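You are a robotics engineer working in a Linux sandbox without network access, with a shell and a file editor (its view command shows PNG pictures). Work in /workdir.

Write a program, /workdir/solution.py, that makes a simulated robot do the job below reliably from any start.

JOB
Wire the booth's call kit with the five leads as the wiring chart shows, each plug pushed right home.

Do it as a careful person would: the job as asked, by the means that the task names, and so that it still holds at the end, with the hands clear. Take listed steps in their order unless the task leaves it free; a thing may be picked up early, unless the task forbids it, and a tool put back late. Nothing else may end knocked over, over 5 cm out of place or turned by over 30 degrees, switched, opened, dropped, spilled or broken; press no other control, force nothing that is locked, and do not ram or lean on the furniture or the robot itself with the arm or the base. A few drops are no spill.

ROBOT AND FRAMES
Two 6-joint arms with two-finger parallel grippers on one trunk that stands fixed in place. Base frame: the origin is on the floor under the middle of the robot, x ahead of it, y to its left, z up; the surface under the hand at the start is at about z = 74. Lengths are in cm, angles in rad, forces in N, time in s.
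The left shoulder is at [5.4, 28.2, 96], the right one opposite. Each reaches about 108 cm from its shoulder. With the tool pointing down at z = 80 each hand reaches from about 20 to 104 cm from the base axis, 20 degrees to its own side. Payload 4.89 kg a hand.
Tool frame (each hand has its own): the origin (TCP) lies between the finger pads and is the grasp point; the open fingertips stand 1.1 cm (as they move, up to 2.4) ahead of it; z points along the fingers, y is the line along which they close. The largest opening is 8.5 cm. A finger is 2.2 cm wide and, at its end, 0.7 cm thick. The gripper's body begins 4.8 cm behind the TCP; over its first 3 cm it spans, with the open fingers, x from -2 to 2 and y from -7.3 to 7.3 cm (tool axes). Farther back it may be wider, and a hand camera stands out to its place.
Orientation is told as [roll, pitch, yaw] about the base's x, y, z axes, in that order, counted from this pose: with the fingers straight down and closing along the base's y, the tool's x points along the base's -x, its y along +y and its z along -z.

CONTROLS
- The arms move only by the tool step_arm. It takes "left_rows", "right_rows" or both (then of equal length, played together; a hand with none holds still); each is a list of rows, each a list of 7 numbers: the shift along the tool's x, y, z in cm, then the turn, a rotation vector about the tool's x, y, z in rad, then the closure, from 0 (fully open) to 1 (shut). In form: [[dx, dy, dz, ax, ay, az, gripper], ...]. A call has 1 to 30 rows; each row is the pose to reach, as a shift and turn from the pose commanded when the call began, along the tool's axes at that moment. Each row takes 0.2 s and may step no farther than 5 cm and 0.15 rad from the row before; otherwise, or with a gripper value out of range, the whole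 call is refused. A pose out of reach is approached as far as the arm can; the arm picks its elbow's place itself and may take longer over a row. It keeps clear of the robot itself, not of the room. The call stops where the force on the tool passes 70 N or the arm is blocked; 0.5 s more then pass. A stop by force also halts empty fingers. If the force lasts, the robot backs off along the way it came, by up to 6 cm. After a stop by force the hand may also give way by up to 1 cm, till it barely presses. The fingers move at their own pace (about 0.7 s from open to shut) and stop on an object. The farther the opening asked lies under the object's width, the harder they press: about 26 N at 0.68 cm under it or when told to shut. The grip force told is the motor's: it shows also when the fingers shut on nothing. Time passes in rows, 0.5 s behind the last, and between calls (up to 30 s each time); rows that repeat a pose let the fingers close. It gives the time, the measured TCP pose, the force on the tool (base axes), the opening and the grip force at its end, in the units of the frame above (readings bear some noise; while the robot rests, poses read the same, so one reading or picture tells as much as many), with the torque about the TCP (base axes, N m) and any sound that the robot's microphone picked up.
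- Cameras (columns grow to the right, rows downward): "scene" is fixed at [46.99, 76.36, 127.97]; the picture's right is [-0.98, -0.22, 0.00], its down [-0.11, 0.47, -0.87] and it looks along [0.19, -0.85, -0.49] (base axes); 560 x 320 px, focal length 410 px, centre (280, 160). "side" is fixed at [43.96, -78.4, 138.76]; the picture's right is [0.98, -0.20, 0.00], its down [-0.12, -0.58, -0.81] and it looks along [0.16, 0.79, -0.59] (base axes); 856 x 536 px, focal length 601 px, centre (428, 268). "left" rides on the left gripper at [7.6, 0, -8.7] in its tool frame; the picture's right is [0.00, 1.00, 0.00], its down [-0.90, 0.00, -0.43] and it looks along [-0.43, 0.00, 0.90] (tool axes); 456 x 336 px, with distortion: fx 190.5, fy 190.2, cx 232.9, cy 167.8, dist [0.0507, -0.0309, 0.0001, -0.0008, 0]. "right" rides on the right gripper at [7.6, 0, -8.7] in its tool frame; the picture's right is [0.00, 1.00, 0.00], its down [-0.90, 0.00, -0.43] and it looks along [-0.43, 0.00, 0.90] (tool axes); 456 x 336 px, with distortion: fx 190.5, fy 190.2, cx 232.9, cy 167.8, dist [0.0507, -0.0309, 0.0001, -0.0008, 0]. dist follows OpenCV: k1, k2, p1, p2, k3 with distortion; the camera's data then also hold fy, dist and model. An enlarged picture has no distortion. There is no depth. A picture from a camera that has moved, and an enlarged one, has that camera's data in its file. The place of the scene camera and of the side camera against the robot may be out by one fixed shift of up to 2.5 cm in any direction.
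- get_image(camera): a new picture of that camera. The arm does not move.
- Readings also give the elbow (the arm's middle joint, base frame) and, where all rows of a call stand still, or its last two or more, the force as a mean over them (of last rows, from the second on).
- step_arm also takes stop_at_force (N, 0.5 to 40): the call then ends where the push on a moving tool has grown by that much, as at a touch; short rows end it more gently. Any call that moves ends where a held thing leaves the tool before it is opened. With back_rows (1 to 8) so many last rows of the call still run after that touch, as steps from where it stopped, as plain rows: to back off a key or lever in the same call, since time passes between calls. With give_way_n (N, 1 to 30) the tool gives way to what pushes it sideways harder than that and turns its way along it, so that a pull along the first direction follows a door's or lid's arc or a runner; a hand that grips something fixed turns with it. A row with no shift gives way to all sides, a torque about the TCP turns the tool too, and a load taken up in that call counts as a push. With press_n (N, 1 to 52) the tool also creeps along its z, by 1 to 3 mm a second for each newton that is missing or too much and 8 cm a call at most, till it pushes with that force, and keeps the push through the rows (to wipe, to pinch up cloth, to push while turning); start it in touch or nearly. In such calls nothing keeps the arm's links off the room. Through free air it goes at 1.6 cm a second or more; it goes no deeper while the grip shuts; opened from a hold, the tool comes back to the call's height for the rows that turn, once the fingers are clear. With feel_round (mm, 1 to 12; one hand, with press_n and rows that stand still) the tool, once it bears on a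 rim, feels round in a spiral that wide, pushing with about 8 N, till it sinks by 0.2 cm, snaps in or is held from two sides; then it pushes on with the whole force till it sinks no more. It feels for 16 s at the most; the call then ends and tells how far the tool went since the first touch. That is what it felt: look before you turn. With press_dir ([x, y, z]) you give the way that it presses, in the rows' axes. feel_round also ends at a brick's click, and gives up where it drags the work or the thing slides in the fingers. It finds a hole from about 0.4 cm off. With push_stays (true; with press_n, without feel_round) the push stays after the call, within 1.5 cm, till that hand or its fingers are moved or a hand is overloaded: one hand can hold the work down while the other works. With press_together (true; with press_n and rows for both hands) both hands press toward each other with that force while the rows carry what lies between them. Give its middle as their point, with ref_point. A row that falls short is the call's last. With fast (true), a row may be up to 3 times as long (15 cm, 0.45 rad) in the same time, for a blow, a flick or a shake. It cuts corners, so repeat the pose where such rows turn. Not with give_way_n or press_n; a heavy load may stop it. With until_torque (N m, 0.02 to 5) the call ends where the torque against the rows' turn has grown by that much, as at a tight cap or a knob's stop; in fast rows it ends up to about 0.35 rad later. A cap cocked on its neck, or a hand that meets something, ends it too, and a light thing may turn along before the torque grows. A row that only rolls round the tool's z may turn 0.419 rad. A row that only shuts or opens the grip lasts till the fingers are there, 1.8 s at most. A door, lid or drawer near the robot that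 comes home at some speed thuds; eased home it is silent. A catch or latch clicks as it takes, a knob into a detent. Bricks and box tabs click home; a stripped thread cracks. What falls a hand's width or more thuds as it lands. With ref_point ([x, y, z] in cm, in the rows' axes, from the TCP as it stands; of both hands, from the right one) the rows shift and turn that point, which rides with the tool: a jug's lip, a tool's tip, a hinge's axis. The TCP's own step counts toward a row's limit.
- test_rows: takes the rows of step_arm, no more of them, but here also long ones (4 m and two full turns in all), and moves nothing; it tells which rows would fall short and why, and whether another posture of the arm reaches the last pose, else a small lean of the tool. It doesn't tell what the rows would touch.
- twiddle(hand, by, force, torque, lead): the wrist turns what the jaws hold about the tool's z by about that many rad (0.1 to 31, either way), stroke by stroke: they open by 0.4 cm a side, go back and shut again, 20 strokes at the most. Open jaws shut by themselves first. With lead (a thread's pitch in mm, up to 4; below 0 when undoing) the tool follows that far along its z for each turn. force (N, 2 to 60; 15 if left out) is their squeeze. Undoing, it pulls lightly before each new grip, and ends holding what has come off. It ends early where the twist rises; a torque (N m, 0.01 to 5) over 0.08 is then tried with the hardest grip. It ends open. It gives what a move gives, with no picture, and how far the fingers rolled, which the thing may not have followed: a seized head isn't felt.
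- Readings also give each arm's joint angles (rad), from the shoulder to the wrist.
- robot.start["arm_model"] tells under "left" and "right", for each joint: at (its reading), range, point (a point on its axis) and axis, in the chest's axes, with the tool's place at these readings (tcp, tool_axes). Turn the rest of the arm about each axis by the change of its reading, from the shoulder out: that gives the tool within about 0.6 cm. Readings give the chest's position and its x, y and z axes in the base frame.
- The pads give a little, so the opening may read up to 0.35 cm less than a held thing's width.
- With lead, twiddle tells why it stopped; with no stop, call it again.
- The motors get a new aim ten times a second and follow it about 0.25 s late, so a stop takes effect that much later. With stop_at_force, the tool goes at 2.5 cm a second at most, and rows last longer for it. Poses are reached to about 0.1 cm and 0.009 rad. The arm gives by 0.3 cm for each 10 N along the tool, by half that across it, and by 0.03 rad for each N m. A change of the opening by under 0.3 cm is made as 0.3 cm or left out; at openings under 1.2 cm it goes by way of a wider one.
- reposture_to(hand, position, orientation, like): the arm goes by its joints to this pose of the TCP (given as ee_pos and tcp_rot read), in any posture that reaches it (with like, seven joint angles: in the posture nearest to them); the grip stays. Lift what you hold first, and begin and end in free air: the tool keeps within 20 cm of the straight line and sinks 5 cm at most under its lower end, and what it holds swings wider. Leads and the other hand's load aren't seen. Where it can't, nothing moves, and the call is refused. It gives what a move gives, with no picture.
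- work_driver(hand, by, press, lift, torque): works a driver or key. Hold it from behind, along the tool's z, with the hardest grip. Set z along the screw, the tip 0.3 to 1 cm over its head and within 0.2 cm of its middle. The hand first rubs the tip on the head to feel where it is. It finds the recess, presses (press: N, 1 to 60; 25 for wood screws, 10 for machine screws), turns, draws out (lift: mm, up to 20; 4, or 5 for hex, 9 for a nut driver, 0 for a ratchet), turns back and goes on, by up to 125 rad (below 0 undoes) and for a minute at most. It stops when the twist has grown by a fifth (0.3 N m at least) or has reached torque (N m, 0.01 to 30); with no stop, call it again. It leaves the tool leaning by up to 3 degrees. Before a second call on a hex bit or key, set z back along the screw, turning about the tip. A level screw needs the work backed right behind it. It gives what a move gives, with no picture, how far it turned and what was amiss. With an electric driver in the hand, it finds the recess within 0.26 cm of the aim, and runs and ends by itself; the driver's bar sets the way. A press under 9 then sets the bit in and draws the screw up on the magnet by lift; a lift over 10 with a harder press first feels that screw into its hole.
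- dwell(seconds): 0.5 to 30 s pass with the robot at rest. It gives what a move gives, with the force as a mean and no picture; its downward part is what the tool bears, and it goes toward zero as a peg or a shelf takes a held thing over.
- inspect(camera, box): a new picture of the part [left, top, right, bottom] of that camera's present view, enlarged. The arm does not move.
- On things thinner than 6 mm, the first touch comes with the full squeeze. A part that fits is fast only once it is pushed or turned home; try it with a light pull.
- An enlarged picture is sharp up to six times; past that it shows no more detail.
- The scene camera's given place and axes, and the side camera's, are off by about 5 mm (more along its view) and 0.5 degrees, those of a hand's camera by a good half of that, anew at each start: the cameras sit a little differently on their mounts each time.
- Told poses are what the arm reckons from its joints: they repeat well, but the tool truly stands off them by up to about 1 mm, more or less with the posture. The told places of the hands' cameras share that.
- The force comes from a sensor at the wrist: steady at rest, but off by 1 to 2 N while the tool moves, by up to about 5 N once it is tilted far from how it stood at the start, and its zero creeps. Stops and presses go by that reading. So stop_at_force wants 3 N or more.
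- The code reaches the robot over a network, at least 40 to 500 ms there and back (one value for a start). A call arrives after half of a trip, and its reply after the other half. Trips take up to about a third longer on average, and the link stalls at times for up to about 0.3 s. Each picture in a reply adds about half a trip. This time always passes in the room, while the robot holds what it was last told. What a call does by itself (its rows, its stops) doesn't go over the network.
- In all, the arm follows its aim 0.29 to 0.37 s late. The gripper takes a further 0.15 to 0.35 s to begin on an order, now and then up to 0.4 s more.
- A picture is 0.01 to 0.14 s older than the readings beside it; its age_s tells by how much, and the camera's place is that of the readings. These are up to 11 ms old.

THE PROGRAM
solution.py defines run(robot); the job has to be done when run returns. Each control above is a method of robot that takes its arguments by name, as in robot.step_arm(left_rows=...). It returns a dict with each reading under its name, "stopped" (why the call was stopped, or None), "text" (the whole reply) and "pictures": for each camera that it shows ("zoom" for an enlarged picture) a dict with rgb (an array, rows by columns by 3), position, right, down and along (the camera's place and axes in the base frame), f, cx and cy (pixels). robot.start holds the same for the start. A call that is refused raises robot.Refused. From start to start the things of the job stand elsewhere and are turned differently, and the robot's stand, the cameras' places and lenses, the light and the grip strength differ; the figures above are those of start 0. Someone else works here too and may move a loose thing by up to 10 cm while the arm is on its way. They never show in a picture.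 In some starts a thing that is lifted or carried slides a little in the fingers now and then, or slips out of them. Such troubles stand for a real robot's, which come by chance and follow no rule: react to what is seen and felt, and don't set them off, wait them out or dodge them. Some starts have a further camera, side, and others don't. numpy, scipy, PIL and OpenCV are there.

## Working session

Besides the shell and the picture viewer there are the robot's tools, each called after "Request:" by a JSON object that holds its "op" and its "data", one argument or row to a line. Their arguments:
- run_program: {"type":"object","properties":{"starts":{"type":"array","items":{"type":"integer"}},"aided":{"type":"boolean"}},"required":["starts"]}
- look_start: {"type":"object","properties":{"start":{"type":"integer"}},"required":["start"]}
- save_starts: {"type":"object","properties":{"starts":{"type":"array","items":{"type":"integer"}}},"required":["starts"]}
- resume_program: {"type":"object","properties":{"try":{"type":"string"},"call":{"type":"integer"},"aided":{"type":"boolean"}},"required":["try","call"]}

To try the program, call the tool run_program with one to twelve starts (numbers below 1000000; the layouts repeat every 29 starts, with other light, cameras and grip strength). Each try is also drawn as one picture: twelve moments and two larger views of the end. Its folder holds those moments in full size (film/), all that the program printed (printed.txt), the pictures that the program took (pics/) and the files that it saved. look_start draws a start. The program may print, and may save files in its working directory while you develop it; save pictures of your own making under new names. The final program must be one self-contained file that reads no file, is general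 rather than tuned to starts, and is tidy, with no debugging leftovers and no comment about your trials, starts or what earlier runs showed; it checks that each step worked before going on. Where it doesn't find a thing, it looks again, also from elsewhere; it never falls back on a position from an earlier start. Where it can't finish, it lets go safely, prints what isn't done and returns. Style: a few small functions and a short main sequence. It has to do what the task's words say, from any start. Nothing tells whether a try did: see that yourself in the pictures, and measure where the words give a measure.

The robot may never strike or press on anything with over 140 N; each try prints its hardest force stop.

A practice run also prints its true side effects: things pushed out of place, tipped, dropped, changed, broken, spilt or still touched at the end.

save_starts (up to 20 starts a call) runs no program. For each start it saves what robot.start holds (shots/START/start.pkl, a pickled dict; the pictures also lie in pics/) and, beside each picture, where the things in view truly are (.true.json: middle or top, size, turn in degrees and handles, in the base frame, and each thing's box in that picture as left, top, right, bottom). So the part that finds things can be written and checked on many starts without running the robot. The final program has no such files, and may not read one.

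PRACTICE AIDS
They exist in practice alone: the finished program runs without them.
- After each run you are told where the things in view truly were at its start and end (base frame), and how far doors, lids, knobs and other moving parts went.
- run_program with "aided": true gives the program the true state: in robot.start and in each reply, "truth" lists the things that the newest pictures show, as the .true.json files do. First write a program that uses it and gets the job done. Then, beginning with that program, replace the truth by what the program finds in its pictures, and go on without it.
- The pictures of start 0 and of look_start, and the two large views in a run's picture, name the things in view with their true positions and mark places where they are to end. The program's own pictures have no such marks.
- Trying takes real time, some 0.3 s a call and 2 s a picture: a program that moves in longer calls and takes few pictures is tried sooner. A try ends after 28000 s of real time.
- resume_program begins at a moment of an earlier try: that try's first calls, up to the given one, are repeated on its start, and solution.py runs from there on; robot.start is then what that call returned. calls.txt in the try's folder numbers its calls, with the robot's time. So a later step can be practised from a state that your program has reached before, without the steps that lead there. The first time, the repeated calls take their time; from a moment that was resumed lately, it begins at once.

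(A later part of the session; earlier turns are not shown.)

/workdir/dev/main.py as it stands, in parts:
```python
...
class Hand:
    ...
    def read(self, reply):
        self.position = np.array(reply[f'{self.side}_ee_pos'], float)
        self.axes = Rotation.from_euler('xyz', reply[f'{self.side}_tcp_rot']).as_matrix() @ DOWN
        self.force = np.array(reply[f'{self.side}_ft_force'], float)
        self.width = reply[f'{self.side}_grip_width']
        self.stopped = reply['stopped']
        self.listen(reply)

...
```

View /workdir/v/m.png

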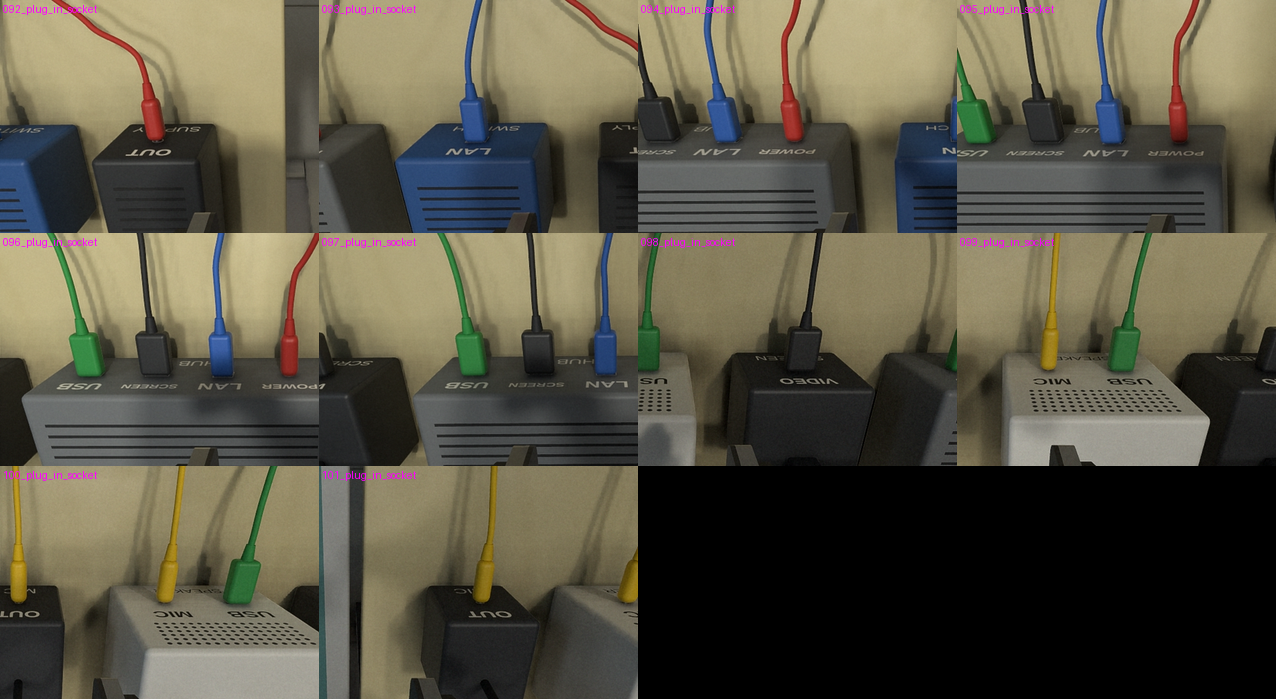

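```bash
cd /workdir; ls; ls runs | tail; wc dev/main.py; sed -n 1,330p dev/main.py
```

```text
dev
pics
runs
shots
solution.py
start0
v
012_start12
012_start13
012_start14
012_start15
012_start16
012_start17
012_start18
012_start63
012_start65
012_start67
  760  4695 36460 dev/main.py
"""Wire the booth's call kit: five leads, ten plugs, each pushed home until it snaps.

The hand cameras find the sockets and the loose plugs. Lengths are in cm, in the base frame.
"""
from collections import Counter, namedtuple

import cv2
import numpy as np
from scipy.optimize import least_squares
from scipy.spatial.transform import Rotation

Lead = namedtuple('Lead', 'width height nose mouth')
Plug = namedtuple('Plug', 'colour centre yaw score')
Grasp = namedtuple('Grasp', 'point yaw lean width')

# Each lead's plug (the body's width and height, the nose's length) and its sockets' mouth.
LEADS = {
    'blue': Lead(1.5, 1.3, 1.3, (1.3, 0.9)),
    'red': Lead(1.2, 1.2, 1.0, (0.65, 0.65)),
    'black': Lead(2.1, 1.2, 0.9, (1.5, 0.56)),
    'green': Lead(1.7, 1.1, 0.9, (1.31, 0.56)),
    'yellow': Lead(1.1, 1.1, 1.4, (0.45, 0.45)),
}
# The wiring chart, from left to right along the kit, with each socket's distance from the switch.
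CHART = [
    ('SUPPLY: OUT', 'red', 12.0), ('SWITCH: LAN', 'blue', 0.0),
    ('HUB: POWER', 'red', -11.6), ('HUB: LAN', 'blue', -16.2),
    ('HUB: SCREEN', 'black', -20.8), ('HUB: USB', 'green', -25.4),
    ('SCREEN: VIDEO', 'black', -36.5), ('SPEAKER: USB', 'green', -47.0),
    ('SPEAKER: MIC', 'yellow', -52.0), ('MIC: OUT', 'yellow', -62.0),
]
TABLE = 74.0          # rough height of the table
SOCKET_RISE = 4.0     # the sockets' height over the table
BODY = 3.0            # length of a plug's body
CABLE = 0.4           # thickness of a cable
BITE = 0.3            # the pads take a plug this far behind its body's middle
LEAN = 0.2            # the fingers lean forward, which keeps the gripper off the devices
FINGERTIP = 2.4       # how far the nearly shut fingertips stand ahead of the TCP
HALF_PAD = 1.1
ROUNDS = 60
# Ever finer grids for fitting a plug: (span, step) along it, across it and in yaw.
SEARCH_GRIDS = (((1.2, 0.3), (0.6, 0.3), (np.pi, 0.17)), ((0.5, 0.1), (0.3, 0.1), (0.2, 0.04)),
                ((0.3, 0.05), (0.15, 0.05), (0.08, 0.02)))
X, Y, Z = np.eye(3)
DOWN = np.diag([-1.0, 1.0, -1.0])
# Corners of the nearly shut gripper and of its camera, in the tool frame.
HULL = np.array([(x, side * y, z) for side in (1, -1) for x, y, z in (
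    (-1.4, 3.6, -2), (1.4, 3.6, -2), (-2, 3, -4.8), (-1, 5.5, -4.8), (1, 5.5, -4.8),
    (-1, 6.5, -6.6), (1, 6.5, -6.6), (-3.8, 2, -8), (-7, 2, -12), (10, 2, -8))])


class GiveUp(Exception):
    """The job cannot be carried on."""


# ---------------------------------------------------------------- geometry

def attitude(yaw=0.0, lean=0.0):
    """Tool axes with the fingers down, leaning forward by `lean`, facing `yaw`."""
    return Rotation.from_euler('yz', [-lean, yaw]).as_matrix() @ DOWN


def heading(yaw):
    return np.stack([np.cos(yaw), np.sin(yaw), np.zeros_like(yaw)], -1)


def wrap(angle):
    return (angle + np.pi) % (2 * np.pi) - np.pi


def ramp(value, low, high):
    return np.clip((value - low) / (high - low), 0, 1)


def steps(low, high, step):
    return np.linspace(low, high, max(1, round((high - low) / step)) + 1)


def patch(along, across, step=0.15):
    """Points (along, across) that fill a rectangle."""
    return np.stack(np.meshgrid(steps(*along, step), steps(*across, step)), -1).reshape(-1, 2)


def flanks(along, across, step=0.15):
    """A rectangle of points together with its mirror image on the other side of the axis."""
    points = patch(along, across, step)
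    return np.vstack([points, points * (1, -1)])


def lay(points, centre, yaw):
    """Level points (along, across) placed at one or many centres and yaws."""
    ahead, left = heading(yaw)[..., None, :], heading(yaw + np.pi / 2)[..., None, :]
    return centre[..., None, :] + points[:, :1] * ahead + points[:, 1:] * left


def sheet(origin, down, right, rows, columns):
    """A grid of points: `rows` along the direction `down`, `columns` along `right`."""
    return origin + rows[:, None, None] * down + columns[None, :, None] * right


# ---------------------------------------------------------------- pictures

class View:
    """A hand camera's picture with its pose; `mount` corrects how the camera sits on the hand."""

    def __init__(self, picture, mount):
        self.picture = picture
        self.position, self.axes = self.pose(mount)
        self.light = np.log(cv2.GaussianBlur(picture['rgb'].astype(np.float32), (0, 0), 0.6) + 6)
        self.maps = {}

    def pose(self, mount):
        axes = np.column_stack([self.picture[name] for name in ('right', 'down', 'along')])
        return (self.picture['position'] + axes @ mount[:3],
                axes @ Rotation.from_rotvec(mount[3:]).as_matrix())

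    def project(self, points, mount=None):
        position, axes = (self.position, self.axes) if mount is None else self.pose(mount)
        local = (points - position) @ axes
        return local[..., :2] / local[..., 2:] * self.picture['f'] + (self.picture['cx'], self.picture['cy'])

    def behind(self, point, level):
        """The place at this level that the point hides from the camera."""
        ray = point - self.position
        return point + ray * (level - point[2]) / ray[2]

    def sample(self, image, points, outside=0.0):
        """The image's values where these points in space appear."""
        pixels = self.project(points).astype(np.float32)
        grid = pixels.reshape(-1, pixels.shape[-2], 2)
        values = cv2.remap(image.astype(np.float32, copy=False), grid, None, cv2.INTER_LINEAR, borderValue=outside)
        return values.reshape(pixels.shape[:-1])

    def tints(self):
        """Redness and blueness, which shadows leave nearly unchanged."""
        return self.light[..., 0] - self.light[..., 1], self.light[..., 2] - self.light[..., 1]

    def classify(self, table_tint, distance):
        """Make maps of how much each pixel looks like each lead, and like anything but the table."""
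        red, blue = (tint - zero for tint, zero in zip(self.tints(), table_tint))
        grey = self.light.mean(2)
        size = int(3.5 * self.picture['f'] / distance) | 1
        dark = cv2.morphologyEx(grey, cv2.MORPH_CLOSE, np.ones((size, size))) - grey
        strength = {'red': red / 0.8, 'green': -red / 0.7 * ramp(-blue, -0.15, 0.0),
                    'blue': (blue - red - 0.2) / 0.8, 'yellow': -blue / 0.8 * ramp(red, -0.2, -0.05)}
        maps = {name: ramp(value, 0.4, 0.7) for name, value in strength.items()}
        coloured = ramp(np.max(list(strength.values()), axis=0), 0.28, 0.52)
        maps['black'] = ramp(blue, 0.08, 0.17) * ramp(dark, 0.1, 0.25) * (1 - coloured)
        maps['busy'] = np.maximum.reduce([coloured, maps['black'], ramp(blue, 0.15, 0.25)])
        maps['surely black'] = maps['black'] * (1 - cv2.dilate(coloured, np.ones((7, 7))))
        self.maps = maps
        return self

    def share(self, name, points):
        return self.sample(self.maps[name], points, outside=float(name == 'busy'))


# ---------------------------------------------------------------- the hands

class Hand:
    """One arm, moved to poses in the base frame, with its camera."""

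    def __init__(self, robot, side, sounds):
        self.robot, self.side, self.sounds = robot, side, sounds
        self.sign = 1 if side == 'left' else -1
        self.opening = 8.5
        self.mount = np.zeros(6)
        self.table_tint = None
        self.top_view = None
        self.face, self.table = None, TABLE
        self.read(robot.start)
        self.aim, self.aim_axes = self.position, self.axes
        self.lens = robot.start['pictures'][side]
        self.lens_position = self.axes.T @ (self.lens['position'] - self.position)
        self.lens_axes = self.axes.T @ np.column_stack([self.lens[name] for name in ('right', 'down', 'along')])

    def read(self, reply):
        self.position = np.array(reply[f'{self.side}_ee_pos'], float)
        self.axes = Rotation.from_euler('xyz', reply[f'{self.side}_tcp_rot']).as_matrix() @ DOWN
        self.force = np.array(reply[f'{self.side}_ft_force'], float)
        self.width = reply[f'{self.side}_grip_width']
        self.stopped = reply['stopped']
        self.listen(reply)

    def listen(self, reply):
        for line in reply['text'].splitlines():
            if line.startswith('heard'):
                self.sounds.update(sound for sound in ('snap', 'pop') if sound in line)

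    @property
    def holding(self):
        return self.opening == 0 and self.width > 0.15

    def go(self, position=None, axes=None, opening=None, step=4.5, guard=None):
        """Move straight to a pose, stopping at a force of `guard`; tell whether it was reached."""
        position = self.aim if position is None else np.asarray(position, float)
        axes = self.aim_axes if axes is None else axes
        self.opening = self.opening if opening is None else opening
        shift = self.aim_axes.T @ (position - self.aim)
        turn = Rotation.from_matrix(self.aim_axes.T @ axes).as_rotvec()
        count = int(np.clip(np.ceil(max(np.linalg.norm(shift) / step, np.linalg.norm(turn) / 0.13)), 1, 30))
        closure = 1 - self.opening / 8.5
        rows = [[*map(float, shift * k / count), *map(float, turn * k / count), closure] for k in range(1, count + 1)]
        options = {'stop_at_force': guard} if guard else {}
        self.read(self.robot.step_arm(**{f'{self.side}_rows': rows}, **options))
        self.aim, self.aim_axes = (self.position, self.axes) if self.stopped else (position, axes)
        return not self.stopped and np.linalg.norm(self.position - position) < 0.5

    def fly(self, position, axes=None, **options):
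        """A move through free air, after which the commanded pose is trimmed toward the measured one."""
        arrived = self.go(position, axes, **options)
        trim = 0.3 if arrived else 1.0
        error = Rotation.from_matrix(self.axes @ self.aim_axes.T).as_rotvec()
        self.aim = self.aim + trim * (self.position - self.aim)
        self.aim_axes = Rotation.from_rotvec(trim * error).as_matrix() @ self.aim_axes
        return arrived

    def spare_reach(self, position, axes):
        wrist = position - 24.2 * axes[:, 2]
        return 91.0 - np.linalg.norm(wrist - (6.0, 42.0 * self.sign, 96.0))

    def photo(self, target, zoom):
        """An enlarged picture, centred as nearly as may be on a point."""
        local = self.lens_axes.T @ (self.axes.T @ (target - self.position) - self.lens_position)
        size = np.array(self.lens['rgb'].shape[1::-1])
        half = size / (2 * zoom)
        middle = np.clip(local[:2] / local[2] * self.lens['f'] + (self.lens['cx'], self.lens['cy']), half, size - half)
        reply = self.robot.inspect(camera=self.side, box=[round(v) for v in (*(middle - half), *(middle + half))])
        self.listen(reply)
        view = View(reply['pictures']['zoom'], self.mount)
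        return view.classify(self.table_tint, np.linalg.norm(local)) if self.table_tint else view

    def look_down(self, x, y, height, target, zoom):
        """Bring the camera over (x, y), or as far forward as the kit and the arm's reach allow, and take a picture."""
        position = np.array([x, y, self.table + height]) - DOWN @ self.lens_position
        position[0] = min(position[0], self.face - 2.5)
        while self.spare_reach(position, DOWN) < 1 and position[0] > 40:
            position[0] -= 1
        self.fly(position, DOWN)
        return self.photo(target, zoom)


def make_room(hand, other, *ys):
    """Take the other hand out of the way of work at these y."""
    edge = min(hand.sign * y for y in ys) - 26
    if hand.sign * other.position[1] > edge:
        other.fly([min(other.position[0], 60), hand.sign * edge, max(other.position[2], TABLE + 25)], DOWN)


# ---------------------------------------------------------------- the sockets

class Socket:
    def __init__(self, name, colour, offset):
        self.name, self.colour, self.offset = name, colour, offset
        self.place = {}       # the middle of its mouth, as each hand has measured it
        self.done = False     # its plug has snapped in and is still there

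    @property
    def middle(self):
        return np.mean(list(self.place.values()), axis=0)

    @property
    def y(self):
        return self.middle[1]


def find_switch(view):
    """The middle of the blue switch's front at the sockets' height, or None."""
    xs, ys = steps(45, 105, 0.2), steps(-20, 65, 0.2)
    points = sheet(TABLE * Z, X, Y, xs, ys)
    red, blue = view.tints()
    blueness = view.sample(blue - red, points)
    lit = view.sample(view.light.mean(2), points) > np.median(view.light)
    blueness = ramp(blueness - np.median(blueness[lit]), 0.4, 0.7)
    foot = np.zeros((40, 62), np.float32)
    foot[20:, 10:52], foot[:20, 10:52] = 1, -1
    foot[20:26, :10] = foot[20:26, 52:] = -2
    score = cv2.filter2D(blueness, -1, foot / (20 * 42))
    row, column = np.unravel_index(score.argmax(), score.shape)
    return np.array([xs[row] - 0.8, ys[column], TABLE + SOCKET_RISE]) if score.max() > 0.5 else None


def find_kit(left, right):
    """Look for the switch from one place after another."""
    for x, y in ((48, 24), (52, 10), (44, 38), (58, 24), (50, -5)):
        make_room(left, right, y)
        left.fly([x, y, TABLE + 25], attitude(0, 0.4))
        switch = find_switch(left.photo(left.position, 1))
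        if switch is not None:
            return switch
    raise GiveUp('the kit was not found')


def find_mouth(view, guess, mouth, reach):
    """The pixel of the bright-rimmed mouth that lies within `reach` of the guess, or None."""
    pitch, (width, height) = 0.02, mouth
    span = steps(-reach - 0.9, reach + 0.9, pitch)
    front = view.sample(view.light.mean(2), sheet(guess, Z, Y, span, span))
    v, u = np.mgrid[-45:46, -45:46] * pitch
    edge = np.hypot(u, v) - width / 2 if width == height else np.maximum(abs(u) - width / 2, abs(v) - height / 2)
    rim, hole = np.exp(-((edge - 0.03) / 0.025) ** 2), np.exp(-((edge + 0.06) / 0.04) ** 2)
    u, v = u / width, v / height
    score = 1.0
    for side in (u >= abs(v), -u >= abs(v), v >= abs(u), -v >= abs(u)):
        kernel = rim * side / rim[side].sum() - hole * side / hole[side].sum()
        score = score * np.clip(cv2.filter2D(front, -1, kernel)[45:-45, 45:-45], 0, None) ** 0.25
    if score.max() < 0.25:
        return None
    rows, columns = np.indices(score.shape)
    row, column = np.unravel_index(score.argmax(), score.shape)
    weight = np.clip(score - 0.8 * score.max(), 0, None) * (np.hypot(rows - row, columns - column) < 8)
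    up, left = (np.average(span[45:-45][index], weights=weight) for index in (rows, columns))
    return view.project(guess + up * Z + left * Y)


def adjust(sightings, sockets, switch):
    """The camera's mounting and the sockets' places that best explain all sightings."""
    def places(values):
        return {s: switch + values[6:9] + (s.offset + slack) * Y for s, slack in zip(sockets, values[9:])}

    def misfit(values):
        place = places(values)
        errors = [(view.project(place[s], values[:6]) - pixel) / 2.0 for s, view, pixel in sightings]
        return np.concatenate([*errors, values / spread])

    spread = np.array([0.3] * 3 + [0.006] * 3 + [1.0, 1.0, 0.1] + [0.15] * len(sockets))
    fit = least_squares(misfit, np.zeros(len(spread)), x_scale=spread, loss='soft_l1', f_scale=2)
    return fit.x[:6], places(fit.x)
```

```bash
cd /workdir; sed -n 330,800p dev/main.py
```

```text
def survey(hand, other, sockets, switch):
    """Calibrate the hand's camera on one socket, then measure every socket on the hand's side."""
    mine = [s for s in sockets if hand.sign * (switch[1] + s.offset) > -12][::hand.sign]
    key = next(s for s in mine[2:] if s.colour in ('blue', 'green'))
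    places = {s: switch + s.offset * Y for s in mine}
    make_room(hand, other, places[mine[-1]][1])
    hand.fly(places[key] + (-14, 0, 16), attitude(0, 0.4))
    sightings = []

    def sight(socket, yaw, lean, back, up):
        nonlocal places
        hand.fly(places[socket] - back * heading(yaw) + up * Z, attitude(yaw, lean))
        view = hand.photo(places[socket], 6)
        pixel = find_mouth(view, places[socket], LEADS[socket.colour].mouth, 1.5 if len(sightings) < 3 else 1.0)
        if pixel is not None:
            sightings.append((socket, view, pixel))
            hand.mount, places = adjust(sightings, mine, switch)
        return pixel is not None

    stances = ((0, 0.7, 9, 5), (0.6, 0.5, 9, 5), (-0.6, 0.5, 9, 5), (0, 0.3, 14, 10), (0, 0.05, 6, 6))
    if sum(sight(key, *stance) for stance in stances) < 4:
        raise GiveUp(f'the socket {key.name} was not found')
    for socket in mine[::-1]:
        if not any(sight(socket, *stance) for stance in ((0, 0.25, 6, 4), *stances)):
            raise GiveUp(f'the socket {socket.name} was not found')
    for socket in mine:
        socket.place[hand.side] = places[socket]
    hand.face, hand.table = places[key][0], places[key][2] - SOCKET_RISE
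    hand.fly(hand.position + (-6, 0, 16))


def learn_table_tint(hand, y):
    """Take the table's own tint, against which the leads' colours are judged."""
    middle = np.array([hand.face - 15, y, hand.table])
    view = hand.look_down(hand.face - 20, y, 45, middle, 2)
    points = lay(patch((-12, 12), (-15, 15), 0.5), middle, np.array(0.0))
    hand.table_tint = [float(np.median(view.sample(tint, points))) for tint in view.tints()]


# ---------------------------------------------------------------- finding plugs

def plug_scores(view, colour, centres, yaws, face):
    """How well a plug with its cable fits the picture at each centre and yaw; past `face` it may be hidden."""
    def cover(points, hidden=0.0):
        points = lay(points, centres, yaws)
        return np.where(points[..., 0] < face, view.share(colour, points), hidden).mean(-1)

    half, end = LEADS[colour].width / 2, BODY / 2
    cable = cover(patch((-end - 2.0, -end - 0.2), (-0.08, 0.08), 0.2))
    beside = cover(flanks((-end, end), (half + 0.1, half + 0.5), 0.2))
    behind = cover(flanks((-end - 1.0, -end - 0.1), (0.5, half + 0.3), 0.2))
    ahead = cover(patch((end + 0.1, end + 2.2), (-half, half), 0.2))
    body = cover(patch((0.1 - end, end - 0.1), (0.1 - half, half - 0.1), 0.2), 0.65 * (cable - behind)[:, None])
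    return (body + 0.3 * cable - 0.6 * beside - 0.2 * behind - 0.2 * ahead) / 1.3


def fit_plug(view, colour, centre, face, grids=SEARCH_GRIDS):
    """The plug that fits best near a point, found on ever finer grids."""
    yaw = 0.0
    for grid in grids:
        shifts, slides, yaws = (axis.ravel() for axis in np.meshgrid(*(steps(-span, span, step) for span, step in grid)))
        yaws = yaws + yaw
        centres = centre + shifts[:, None] * heading(yaws) + slides[:, None] * heading(yaws + np.pi / 2)
        scores = plug_scores(view, colour, centres, yaws, face)
        weight = ramp(scores, scores.max() - 0.015, scores.max()) * (abs(yaws - yaws[scores.argmax()]) < 0.3)
        centre, yaw = np.average(centres, 0, weight), np.average(yaws, 0, weight)
    return Plug(colour, centre, wrap(yaw), scores.max())


def find_plugs(view, colour, hand, sockets, xs, ys):
    """All loose plugs of a colour that lie on this part of the table, the likeliest first."""
    lead, face = LEADS[colour], hand.face - 0.5
    level = hand.table + lead.height / 2
    points = sheet(level * Z, X, Y, steps(xs[0], min(xs[1], face), 0.15), steps(*ys, 0.15))
    blob = cv2.GaussianBlur(view.share(colour, points), (0, 0), lead.width * 2.5)
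    blob[points[..., 0] > face - 0.3] *= 2
    plugged = [view.behind(s.middle - BODY / 2 * X, level) for s in sockets if s.colour == colour and s.done]
    plugs = []
    while blob.max() > 0.45 and len(plugs) < 8:
        peak = points[np.unravel_index(blob.argmax(), blob.shape)]
        plugs.append(fit_plug(view, colour, peak, face))
        for centre in (peak, plugs[-1].centre):
            blob[np.linalg.norm(points - centre, axis=-1) < 1.8] = 0
    return distinct(plug for plug in plugs if plug.score > 0.5
                    and not any(np.all(abs(plug.centre - other) < (3.0, 1.2, 1.0)) for other in plugged))


def same_plug(plug, other):
    return plug.colour == other.colour and np.linalg.norm(plug.centre - other.centre) < 2.0


def distinct(plugs):
    kept = []
    for plug in sorted(plugs, key=lambda plug: -plug.score):
        if not any(same_plug(plug, other) for other in kept):
            kept.append(plug)
    return kept


def overview(hands, sockets, attempt, mirages):
    """The loose plugs, but for those that a close look didn't bear out; later attempts look from other places."""
    wanted = Counter(s.colour for s in sockets if not s.done)
    middle = (sockets[0].y + sockets[-1].y) / 2
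    back, aside, height = ((20, 24, 45), (14, 32, 34), (24, 14, 34), (28, 24, 40))[attempt % 4]
    plugs = []
    for hand, other in (hands, hands[::-1]):
        y = middle + hand.sign * aside
        make_room(hand, other, y)
        hand.top_view = hand.look_down(hand.face - back, y, height, np.array([hand.face - 15, y, hand.table]), 1.8)
        ys = max(y - 30, sockets[-1].y - 8), min(y + 30, sockets[0].y + 8)
        for colour in wanted:
            plugs += find_plugs(hand.top_view, colour, hand, sockets, (hand.face - 31, hand.face), ys)
    plugs = [plug for plug in distinct(plugs) if not any(same_plug(plug, other) for other in mirages)]
    return [plug for colour, count in wanted.items() for plug in [p for p in plugs if p.colour == colour][:count]]


def close_look(hand, plug, sockets):
    """The plug seen again from above it, or None, and that picture."""
    x, y, _ = plug.centre
    view = hand.look_down(x - 2, y, 30, plug.centre - 3 * heading(plug.yaw), 2.3)
    seen = find_plugs(view, plug.colour, hand, sockets, (x - 4, x + 4), (y - 4, y + 4))
    return min(seen, key=lambda other: np.linalg.norm(other.centre - plug.centre), default=None), view


def plug_in_socket(hand, socket):
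    """The plug that sticks in the socket, or None; seen from aside, one on the table below doesn't count."""
    centre = socket.place[hand.side] - BODY / 2 * X
    view = hand.look_down(hand.face, socket.y + 9 * hand.sign, 30, centre, 3)
    plug = fit_plug(view, socket.colour, centre - 0.3 * X, hand.face - 0.1, [((0.6, 0.05), (0.15, 0.05), (0.12, 0.04))])
    return plug if plug.score > 0.5 else None


# ---------------------------------------------------------------- grasps

def plug_grasp(plug):
    """The grasp with which a plug can be pushed into its socket."""
    return Grasp(plug.centre - BITE * heading(plug.yaw), plug.yaw, LEAN, LEADS[plug.colour].width)


def grasp_pose(grasp, level):
    """The tool's pose with the fingertips down at this level, either side of the grasp's point."""
    axes = attitude(grasp.yaw, grasp.lean)
    tip = np.array([*grasp.point[:2], level + HALF_PAD * np.sin(grasp.lean)])
    return tip - FINGERTIP * axes[:, 2], axes


def hindrance(view, grasp, colour, hand, sockets):
    """Above 1 where the gripper would meet the kit, else the share of other things under the fingers."""
    position, axes = grasp_pose(grasp, hand.table)
    hull = position + HULL @ axes.T
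    intrusion = max(hull[:, 0] - hand.face + np.where(hull[:, 2] < hand.table + 11.5, 0.2, -2.0))
    for socket in sockets:
        if socket.done:
            gap = np.hypot(max(0, hand.face - 5 - grasp.point[0]), socket.y - grasp.point[1])
            intrusion = max(intrusion, 3.2 + grasp.width / 2 - gap)
    if intrusion > 0:
        return 1 + intrusion
    half, length = grasp.width / 2, (-HALF_PAD - 0.15, HALF_PAD + 0.15)
    beside = view.share('busy', lay(flanks(length, (half + 0.3, half + 1.15), 0.1), grasp.point, grasp.yaw))
    between = lay(patch((-1.5, 1.6), (-half - 0.3, half + 0.3), 0.1), grasp.point, grasp.yaw)
    foreign = ['surely black' if name == 'black' else name for name in LEADS if name != colour]
    return beside.mean() + 0.5 * sum(view.share(name, between).mean() for name in foreign)


def trace_cable(view, plug):
    """Points and forward headings along the plug's cable, a centimetre apart."""
    point, yaw = plug.centre - (BODY / 2 + 1) * heading(plug.yaw), plug.yaw
    point[2] -= 0.2
    turns = steps(-0.4, 0.4, 0.04)
    core, sides = patch((-2.0, -0.2), (-0.1, 0.1), 0.1), flanks((-2.0, -0.2), (0.3, 0.4), 0.1)
    for _ in range(10):
        fit = [view.share(plug.colour, lay(part, point, yaw + turns)).mean(-1) for part in (core, sides)]
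        best = np.argmax(fit[0] - 0.5 * fit[1] - 0.2 * abs(turns))
        if fit[0][best] < 0.3:
            return
        yaw = yaw + turns[best]
        point = point - heading(yaw)
        yield point, wrap(yaw)


def spare_grasps(view, plug):
    """Other places, on the body and along the cable, by which a plug can be moved."""
    for back in (0.3, 1.2, 2.0):
        yield Grasp(plug.centre - back * heading(plug.yaw), plug.yaw, 0.0, LEADS[plug.colour].width)
    for point, yaw in list(trace_cable(view, plug))[1:]:
        yield Grasp(point, yaw, 0.0, CABLE)


def take(hand, grasp, level):
    """Come down over the grasp and shut; tell whether the fingers got down to the level and hold something."""
    position, axes = grasp_pose(grasp, level)
    if not hand.fly(position + 7 * Z, axes, opening=grasp.width + 0.9):
        return False
    hand.fly(position + 4.5 * Z)
    hand.go(position + 1.2 * Z, step=0.5, guard=5)
    if not hand.stopped:
        hand.go(position + (0.1 if grasp.lean else 0.02) * Z, step=0.2, guard=3.5)
    if hand.position[2] > position[2] + (0.3 if grasp.lean else 0.55):
        return False
    hand.go(opening=0.0)
    return hand.holding


def let_go(hand):
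    """Open a little and rise clear of the table and the kit."""
    if hand.opening == 0:
        hand.go(opening=max(hand.width, 1.0) + 0.8)
    hand.go(hand.position + (-0.3, 0, 3), step=1.0)
    hand.fly([min(hand.position[0], hand.face - 5), hand.position[1], max(hand.position[2], hand.table + 20)], opening=4.0)


def free_spot(hands, colour, near):
    """Where, close to `near`, a plug can be laid down with room for the fingers."""
    face, table = hands[0].face, hands[0].table
    spots = sheet((table + 0.3) * Z, X, Y, steps(face - 22, face - 12, 1), steps(-9, 9, 1) + near[1]).reshape(-1, 3)
    room = lay(patch((-3.5, 3.5), (-2.6, 2.6), 0.25), spots, np.zeros(len(spots)))
    clutter = np.min([hand.top_view.share('busy', room) - 0.7 * hand.top_view.share(colour, room) for hand in hands], 0)
    return spots[np.argmin(clutter.mean(-1) + 0.002 * np.linalg.norm(spots - near, axis=1))]


def lay_down(hand, grasp):
    """Bring what the hand holds over the grasp's place and set it on the table."""
    position, axes = grasp_pose(grasp, hand.table)
    hand.go(position + (1, 0, 6), axes, step=0.8, guard=6)
    hand.go([hand.position[0] - 1, hand.position[1], position[2] + 0.2], step=0.5, guard=4)


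def move_clear(hand, plug, view, spot, sockets, attempt):
    """Draw a plug back from under what crosses it and lay it down at the spot; later attempts grip elsewhere."""
    options = []
    for grasp in spare_grasps(view, plug):
        turned = grasp if abs(grasp.yaw) < 2.0 else grasp._replace(yaw=wrap(grasp.yaw + np.pi))
        reach = np.linalg.norm(grasp.point - plug.centre)
        cost = hindrance(view, turned, plug.colour, hand, sockets) + 0.004 * abs(reach - 3 * (attempt % 4))
        options.append((cost, reach, grasp, turned))
    cost, reach, grasp, turned = min(options, key=lambda option: option[0])
    if cost > 1 or not take(hand, turned, hand.table):
        return
    gripped = hand.position
    hand.go(gripped - (reach + 3) * heading(grasp.yaw) + 1.5 * Z, step=0.5, guard=6)
    if np.linalg.norm(hand.position - gripped) > 2:
        hand.go(hand.position + 4.5 * Z, step=0.5, guard=6)
        yaw = np.clip(turned.yaw - grasp.yaw, -1.6, 1.6)
        lay_down(hand, turned._replace(point=spot - reach * heading(yaw - turned.yaw + grasp.yaw), yaw=yaw))


# ---------------------------------------------------------------- plugging in

def midline(hand, point):
    """How far to the left of a point between the fingers the camera sees the fingers' plane of symmetry."""
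    view = hand.photo(point, 4)
    points = sheet(point, -hand.axes[:, 0], hand.axes[:, 1], steps(-2, 1, 0.05), steps(-2.5, 2.5, 0.02))
    edges = np.clip(np.diff(view.sample(view.light.mean(2), points)), -0.05, 0.05)
    mirror = sum(np.convolve(row, -row, 'same') for row in edges)
    return (mirror[85:166].argmax() - 40) * 0.01


def push_home(hand, home, mouth):
    """Push the held plug at the socket ever harder, rocking it if it jams; tell whether it snapped in."""
    hand.sounds['snap'], rest = 0, hand.force[0]
    hand.go([home[0] - 0.2, *hand.aim[1:]], step=0.12, guard=8)
    line, push = np.array([home[0], *hand.aim[1:]]), hand.aim[0] - home[0] + 0.15
    rocks, rock = iter((0.05, -0.05, 0.1, -0.1)), 0.0
    while not hand.sounds['snap'] and hand.holding and hand.position[0] < home[0] + 0.6:
        if rest - hand.force[0] < 19 and push < 1.5:
            push += 0.2
        elif hand.position[0] < home[0] - 0.55 or (rock := next(rocks, None)) is None:
            break
        axes = attitude(0, LEAN + rock)
        hand.go(mouth + axes @ attitude(0, LEAN).T @ (line - mouth) + push * X, axes, step=0.2)
        if hand.stopped:
            break
    hand.go([hand.position[0] - 0.05, *hand.aim[1:]], step=0.3)
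    return hand.sounds['snap'] > 0


def draw_back(hand, distance):
    hand.go(hand.position - distance * X, attitude(0, LEAN), step=0.3, guard=25)


def insert(hand, home, mouth, nose):
    """Offer the plug to the socket, then a little beside it, until it snaps in."""
    axes, ready = attitude(0, LEAN), home - (nose + 0.8) * X
    if not hand.go(ready, axes, step=0.5, guard=8) and hand.stopped:
        return False
    for left, up in ((0, 0), (0, 0.2), (0, -0.2), (0.18, 0), (-0.18, 0), (0, 0.4), (0, -0.4)):
        hand.fly(ready + (0, left, up), axes, step=0.6)
        if push_home(hand, home, mouth):
            return True
        draw_back(hand, hand.position[0] - ready[0])
        if hand.stopped or not hand.holding:
            break
    return False


def connect(hand, plug, socket, spot):
    """Pick a plug up and push it home in the socket, or else lay it down at the spot."""
    lead, axes, mouth = LEADS[plug.colour], attitude(0, LEAN), socket.place[hand.side]
    if not take(hand, plug_grasp(plug), hand.table) or abs(hand.width - lead.width) > 0.17:
        return False
    seat = hand.axes.T @ (plug.centre - hand.position) * (1, 0, 1)
    home = mouth - BODY / 2 * X - axes @ seat
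    hand.go([min(hand.position[0], hand.face - 6), hand.position[1], home[2] + 2.5], step=0.5, guard=6)
    if hand.holding and hand.go(home + (-lead.nose - 5, 0, 2.5), axes, step=0.8, guard=6):
        home[1] -= midline(hand, hand.position + hand.axes @ seat)
        if insert(hand, home, mouth, lead.nose):
            return True
        draw_back(hand, 2.0)
    if hand.holding:
        lay_down(hand, plug_grasp(plug._replace(centre=spot, yaw=0.0)))
    return False


def push_again(hand, plug, socket, spot):
    """Take a plug that sticks in its socket unlatched and push it home, or else lay it down at the spot."""
    lead, mouth = LEADS[plug.colour], socket.place[hand.side]
    plug = plug._replace(centre=np.array([plug.centre[0], *mouth[1:]]), yaw=0.0)
    if not take(hand, plug_grasp(plug), mouth[2] - lead.height / 2):
        return False
    if push_home(hand, hand.position + (mouth[0] - BODY / 2 - plug.centre[0]) * X, mouth):
        return True
    draw_back(hand, 3.0)
    lay_down(hand, plug_grasp(plug._replace(centre=spot)))
    return False


# ---------------------------------------------------------------- the job

def socket_for(plug, plugs, sockets):
    """The left plug of a lead goes to its left socket, so that the cable isn't twisted."""
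    free = [s for s in sockets if s.colour == plug.colour and not s.done]
    mates = [other for other in plugs if other.colour == plug.colour and other is not plug]
    if mates:
        return free[0] if plug.centre[1] > mates[0].centre[1] else free[-1]
    return min(free, key=lambda s: abs(s.y - plug.centre[1]))


def hand_for(hands, socket, point):
    """The hand that reaches both the point and the socket best; the other one makes room for it."""
    def spare(hand):
        if hand.side not in socket.place:
            return -np.inf
        return min(hand.spare_reach(place, attitude(0, LEAN)) for place in (point, socket.middle))
    hand, other = sorted(hands, key=spare, reverse=True)
    make_room(hand, other, point[1], socket.y)
    return hand


def check_sockets(hands, sockets):
    """Look at these sockets, note which are empty and finish what sticks in one unlatched."""
    for socket in sockets:
        hand = hand_for(hands, socket, socket.middle)
        plug = plug_in_socket(hand, socket)
        if plug is None:
            socket.done = False
        elif not socket.done or plug.centre[0] < hand.face - BODY / 2 - 0.35:
            socket.done = push_again(hand, plug, socket, free_spot(hands, socket.colour, socket.middle - 12 * X))
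            let_go(hand)


def choose(hands, sockets, plugs, setbacks):
    """The plug to deal with next, its socket, and whether it only has to be moved out of the way."""
    def in_the_way(plug):
        socket = socket_for(plug, plugs, sockets)
        return [other for other in plugs if other is not plug
                and abs(other.centre[1] - socket.y) < 4.5 and other.centre[0] > socket.middle[0] - 10]

    def cost(plug):
        hemmed = min(hindrance(hand.top_view, plug_grasp(plug), plug.colour, hand, sockets) for hand in hands) > 0.04
        return 30 * bool(in_the_way(plug)) + 15 * hemmed + 8 * setbacks[plug.colour] - plug.centre[0]

    plug = min(plugs, key=cost)
    blockers = [other for other in in_the_way(plug) if setbacks[other.colour] < 3]
    plug = blockers[0] if blockers else plug
    return plug, socket_for(plug, plugs, sockets), bool(blockers)


def work_on(hands, sockets, plug, socket, blocking, attempt):
    """Plug a plug in, or first move it into the open; tell whether it was there at all."""
    hand = hand_for(hands, socket, plug.centre)
    plug, view = close_look(hand, plug, sockets)
    if plug is None:
        return False
    hemmed = hindrance(view, plug_grasp(plug), plug.colour, hand, sockets) > 0.03 + 0.02 * max(0, attempt - 1)
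    if hemmed or blocking or abs(plug.yaw) > 1.9:
        near = plug.centre - 3 * heading(plug.yaw)
        near[1] = np.clip(near[1], socket.y - 6, socket.y + 6)
        move_clear(hand, plug, view, free_spot(hands, plug.colour, near), sockets, attempt)
        let_go(hand)
    else:
        socket.done = connect(hand, plug, socket, free_spot(hands, plug.colour, socket.middle - 12 * X))
        let_go(hand)
        check_sockets(hands, [socket])
    return True


def wire(hands, sockets, sounds):
    """Deal with one loose plug after another; look at all sockets after a pop, when in doubt and at the end."""
    setbacks, mirages, misses = Counter(), [], 0
    for _ in range(ROUNDS):
        plugs = overview(hands, sockets, misses, mirages)
        if plugs:
            plug, socket, blocking = choose(hands, sockets, plugs, setbacks)
            if work_on(hands, sockets, plug, socket, blocking, setbacks[plug.colour]):
                mirages, misses = [], 0
            else:
                mirages.append(plug)
            setbacks[plug.colour] = 0 if socket.done else setbacks[plug.colour] + 1
        else:
            misses += 1
        if sounds.pop('pop', 0) or misses == 2 or all(s.done for s in sockets):
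            check_sockets(hands, sockets)
        if all(s.done for s in sockets) or misses > 4:
            return


def run(robot):
    sounds = Counter()
    hands = left, right = Hand(robot, 'left', sounds), Hand(robot, 'right', sounds)
    sockets = [Socket(*entry) for entry in CHART]
    try:
        switch = find_kit(left, right)
        for hand, other, y in ((left, right, switch[1]), (right, left, switch[1] - 48)):
            survey(hand, other, sockets, switch)
            learn_table_tint(hand, y)
        wire(hands, sockets, sounds)
    except (GiveUp, robot.Refused) as reason:
        print('Stopped:', reason)
    missing = [f'{s.colour} plug in {s.name}' for s in sockets if not s.done]
    print('Not done: ' + '; '.join(missing) if missing else 'All ten plugs are home.')
```

```bash
cd /workdir; cat dev/wrap.py; cat dev/sm.py; cat dev/ed.py; cat dev/tr.sh; cat dev/lib.py
```

```text
# ======== development logging
import pickle as _pk, time as _time, inspect as _insp
np.set_printoptions(precision=2, suppress=True, linewidth=200)
_LOG, _N, _T0, _CALLS = [], [0], [0.0], [0]
_FILE = open('trace.txt', 'w')
def _p(*a):
    print(f'[{_CALLS[0]} {_T0[0]:.0f}s]', *a, file=_FILE, flush=True)
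def _short(v):
    if isinstance(v, Plug): return f'{v.colour}({v.centre[0]:.2f},{v.centre[1]:.2f},{np.degrees(v.yaw):.0f};{v.score:.2f})'
    if isinstance(v, Grasp): return f'G({v.point[0]:.1f},{v.point[1]:.1f},{np.degrees(v.yaw):.0f},l{v.lean},w{v.width})'
    if isinstance(v, Hand): return v.side
    if isinstance(v, Socket): return v.name
    if isinstance(v, View): return f'#{getattr(v, "n", "")}'
    if isinstance(v, (float, np.floating)): return f'{v:.3f}'
    if isinstance(v, (list, tuple)):
        return '' if len(v) == 10 and isinstance(v[0], Socket) else '[' + ' '.join(map(_short, v)) + ']'
    return str(v)
def _trace(name, args=True):
    if name not in globals(): return
    f = globals()[name]
    def g(*a, **k):
        if args == 2: _p('>', name, *map(_short, a))
        r = f(*a, **k)
        if name == 'hindrance' and _insp.stack()[1].function in ('overview', 'move_clear', '<listcomp>', '<genexpr>'): return r
        _p(name, *(map(_short, a) if args == 1 else ()), '->', _short(r))
        return r
    globals()[name] = g
for _n in ('overview', 'find_kit', 'choose'): _trace(_n, 0)
for _n in ('close_look', 'hindrance', 'midline', 'plug_in_socket', 'take', 'push_home', 'insert'): _trace(_n, 1)
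for _n in ('connect', 'move_clear', 'lay_down', 'push_again', 'roll_flat'): _trace(_n, 2)
_photo = Hand.photo
def _ph(self, target, zoom):
    v = _photo(self, target, zoom)
    st = [s.function for s in _insp.stack()[1:5]]
    who = next(s for s in st if s not in ('look_down', 'g', '<genexpr>'))
    v.n = _N[0]; _N[0] += 1
    cv2.imwrite(f'{v.n:03d}_{who}.png', v.picture['rgb'][..., ::-1])
    _LOG.append(dict(n=v.n, who=who, side=self.side, pic={k: x for k, x in v.picture.items() if k != 'rgb'}, mount=self.mount.copy(), tint=self.table_tint, face=self.face, table=self.table, target=np.array(target), tcp=self.position, axes=self.axes, width=self.width, truth=_TRUTH[0], call=_CALLS[0]))
    if who == 'midline' and _TRUTH[0]:
        t = min((t for t in _TRUTH[0] if 'plug' in t['name']), key=lambda t: np.linalg.norm(t['centre'] - target))
        _p('   truth', v.n, t['name'], np.array(t['centre']) - target + (0.5 - LEADS[t['name'].split()[0]].nose / 2) * X, t['yaw'] + 90, t['tilt'], t['foot_top_z'])
    if len(_LOG) % 10 == 0: _pk.dump(_LOG, open('log.pkl', 'wb'))
    return v
Hand.photo = _ph
_TRUTH = [None]
class _Proxy:
    def __init__(s, r): s._r = r; s.start = r.start; s.Refused = r.Refused
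    def __getattr__(s, name):
        def call(**k):
            r = getattr(s._r, name)(**k)
            _CALLS[0] += 1; _T0[0] = r.get('time_s', _T0[0]); _TRUTH[0] = r.get('truth')
            extra = [l[:110] for l in r['text'].split('\n') if not l.startswith(('left', 'right', 'chest', 'time', 'truth', 'stops so far')) and 'times; it has' not in l and 'by as much as was asked' not in l]
            if name == 'step_arm':
                side = 'left' if 'left_rows' in k else 'right'
                who = [s.function for s in _insp.stack()[2:5] if s.function not in ('fly', 'g')][0]
                if extra or r['stopped'] or who in ('push_home', 'insert'):
                    _p('     ', who, side[0], r[side + '_ee_pos'], r[side + '_tcp_rot'], 'F', r[side + '_ft_force'], 'w', r[side + '_grip_width'], r[side + '_grip_force'], 'STOP' if r['stopped'] else '', *extra)
            elif any('heard' in l for l in extra): _p('     ', name, *extra)
            return r
        return call
_survey = survey
def survey(hand, other, sockets, switch):
    _survey(hand, other, sockets, switch)
    _p('survey', hand.side, hand.mount[:3], np.degrees(hand.mount[3:]), f'face {hand.face:.2f} table {hand.table:.2f}', np.array([s.place[hand.side][1] - s.offset for s in sockets if hand.side in s.place]))
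_run = run
def run(robot):
    t = _time.time()
    try:
        _run(_Proxy(robot))
    finally:
        _pk.dump(_LOG, open('log.pkl', 'wb'))
        _p('real time', round(_time.time() - t))
import sys, re, glob
# compact anomaly summary of run folders
for d in sys.argv[1:]:
    L = open(d + '/trace.txt').read().split('\n')
    print('=====', d, L[-2][:60])
    ok = 0
    for i, l in enumerate(L):
        show = False
        if 'connect -> True' in l: ok += 1
        if re.search(r'-> (False|None|\[None)', l) and not re.search('lay_down|move_clear|check_', l): show = True
        if re.search(r'> (move_clear|push_again|roll_flat|reseat)', l): show = True
        if re.search(r'heard: (?!snap$)', l): show = True
        if 'STOP' in l and not re.search(r' (insert|take|lay_down) [lr] ', l): show = True
        m = re.search(r'truth \d+ \w+ plug \[(.*)\] (\S+) (\S+)', l)
        if m:
            v = [float(x) for x in m[1].split()]
            if abs(v[0]) > 0.45 or abs(v[2]) > 0.13 or abs(float(m[3]) - 90) > 3.5: show = True
        if show: print(l[:190])
    print('connected', ok)
class Ed:
    def __init__(s, path='dev/main.py'): s.path = path; s.s = open(path).read()
    def sub(s, a, b, new):
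        i = s.s.index(a); j = s.s.index(b, i) if b else len(s.s)
        s.s = s.s[:i] + new + s.s[j:]
    def rep(s, a, b):
        assert s.s.count(a) == 1, (a, s.s.count(a))
        s.s = s.s.replace(a, b)
    def save(s): open(s.path, 'w').write(s.s)
#!/bin/bash
# tr.sh run from to [width]
awk -F'[][ ]' -v a=$2 -v b=$3 '$2>=a && $2<=b' runs/$1/trace.txt | cut -c1-${4:-170}
import sys, glob, time, pickle; sys.path.insert(0, 'dev')
from main import *
from types import SimpleNamespace as NS
np.set_printoptions(precision=2, suppress=True, linewidth=200)
def entries(d, who=None):
    for e in pickle.load(open(d + '/log.pkl', 'rb')):
        if who is None or e['who'] in who: yield e
def view_of(d, e):
    p = dict(e['pic']); p['rgb'] = cv2.imread(f"{d}/{e['n']:03d}_{e['who']}.png")[..., ::-1].copy()
    v = View(p, e['mount'])
    if e['tint']: v.classify(e['tint'], np.linalg.norm(e['target'] - p['position']))
    return v
def true_plug(e, near, colour=''):
    t = min((t for t in e['truth'] if 'plug' in t['name'] and t['name'].startswith(colour)), key=lambda t: np.linalg.norm(t['centre'] - near))
    c = t['name'].split()[0]; yaw = np.radians(t['yaw'] + 90)
    return c, np.array(t['centre']) + heading(yaw) * (0.5 - LEADS[c].nose / 2), yaw, t['tilt']
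```

```bash
cd /workdir; python - <<'E'
s=open('dev/sm.py').read()
s=s.replace("(insert|take|lay_down)","(insert|take|lay_down|push_home)").replace("'lay_down|move_clear|check_'","'lay_down|move_clear|check_|push_home'")
open('dev/sm.py','w').write(s)
E
cat dev/main.py dev/wrap.py > solution.py; python -c "import ast;ast.parse(open('solution.py').read())"
```

```text
(no output)
```

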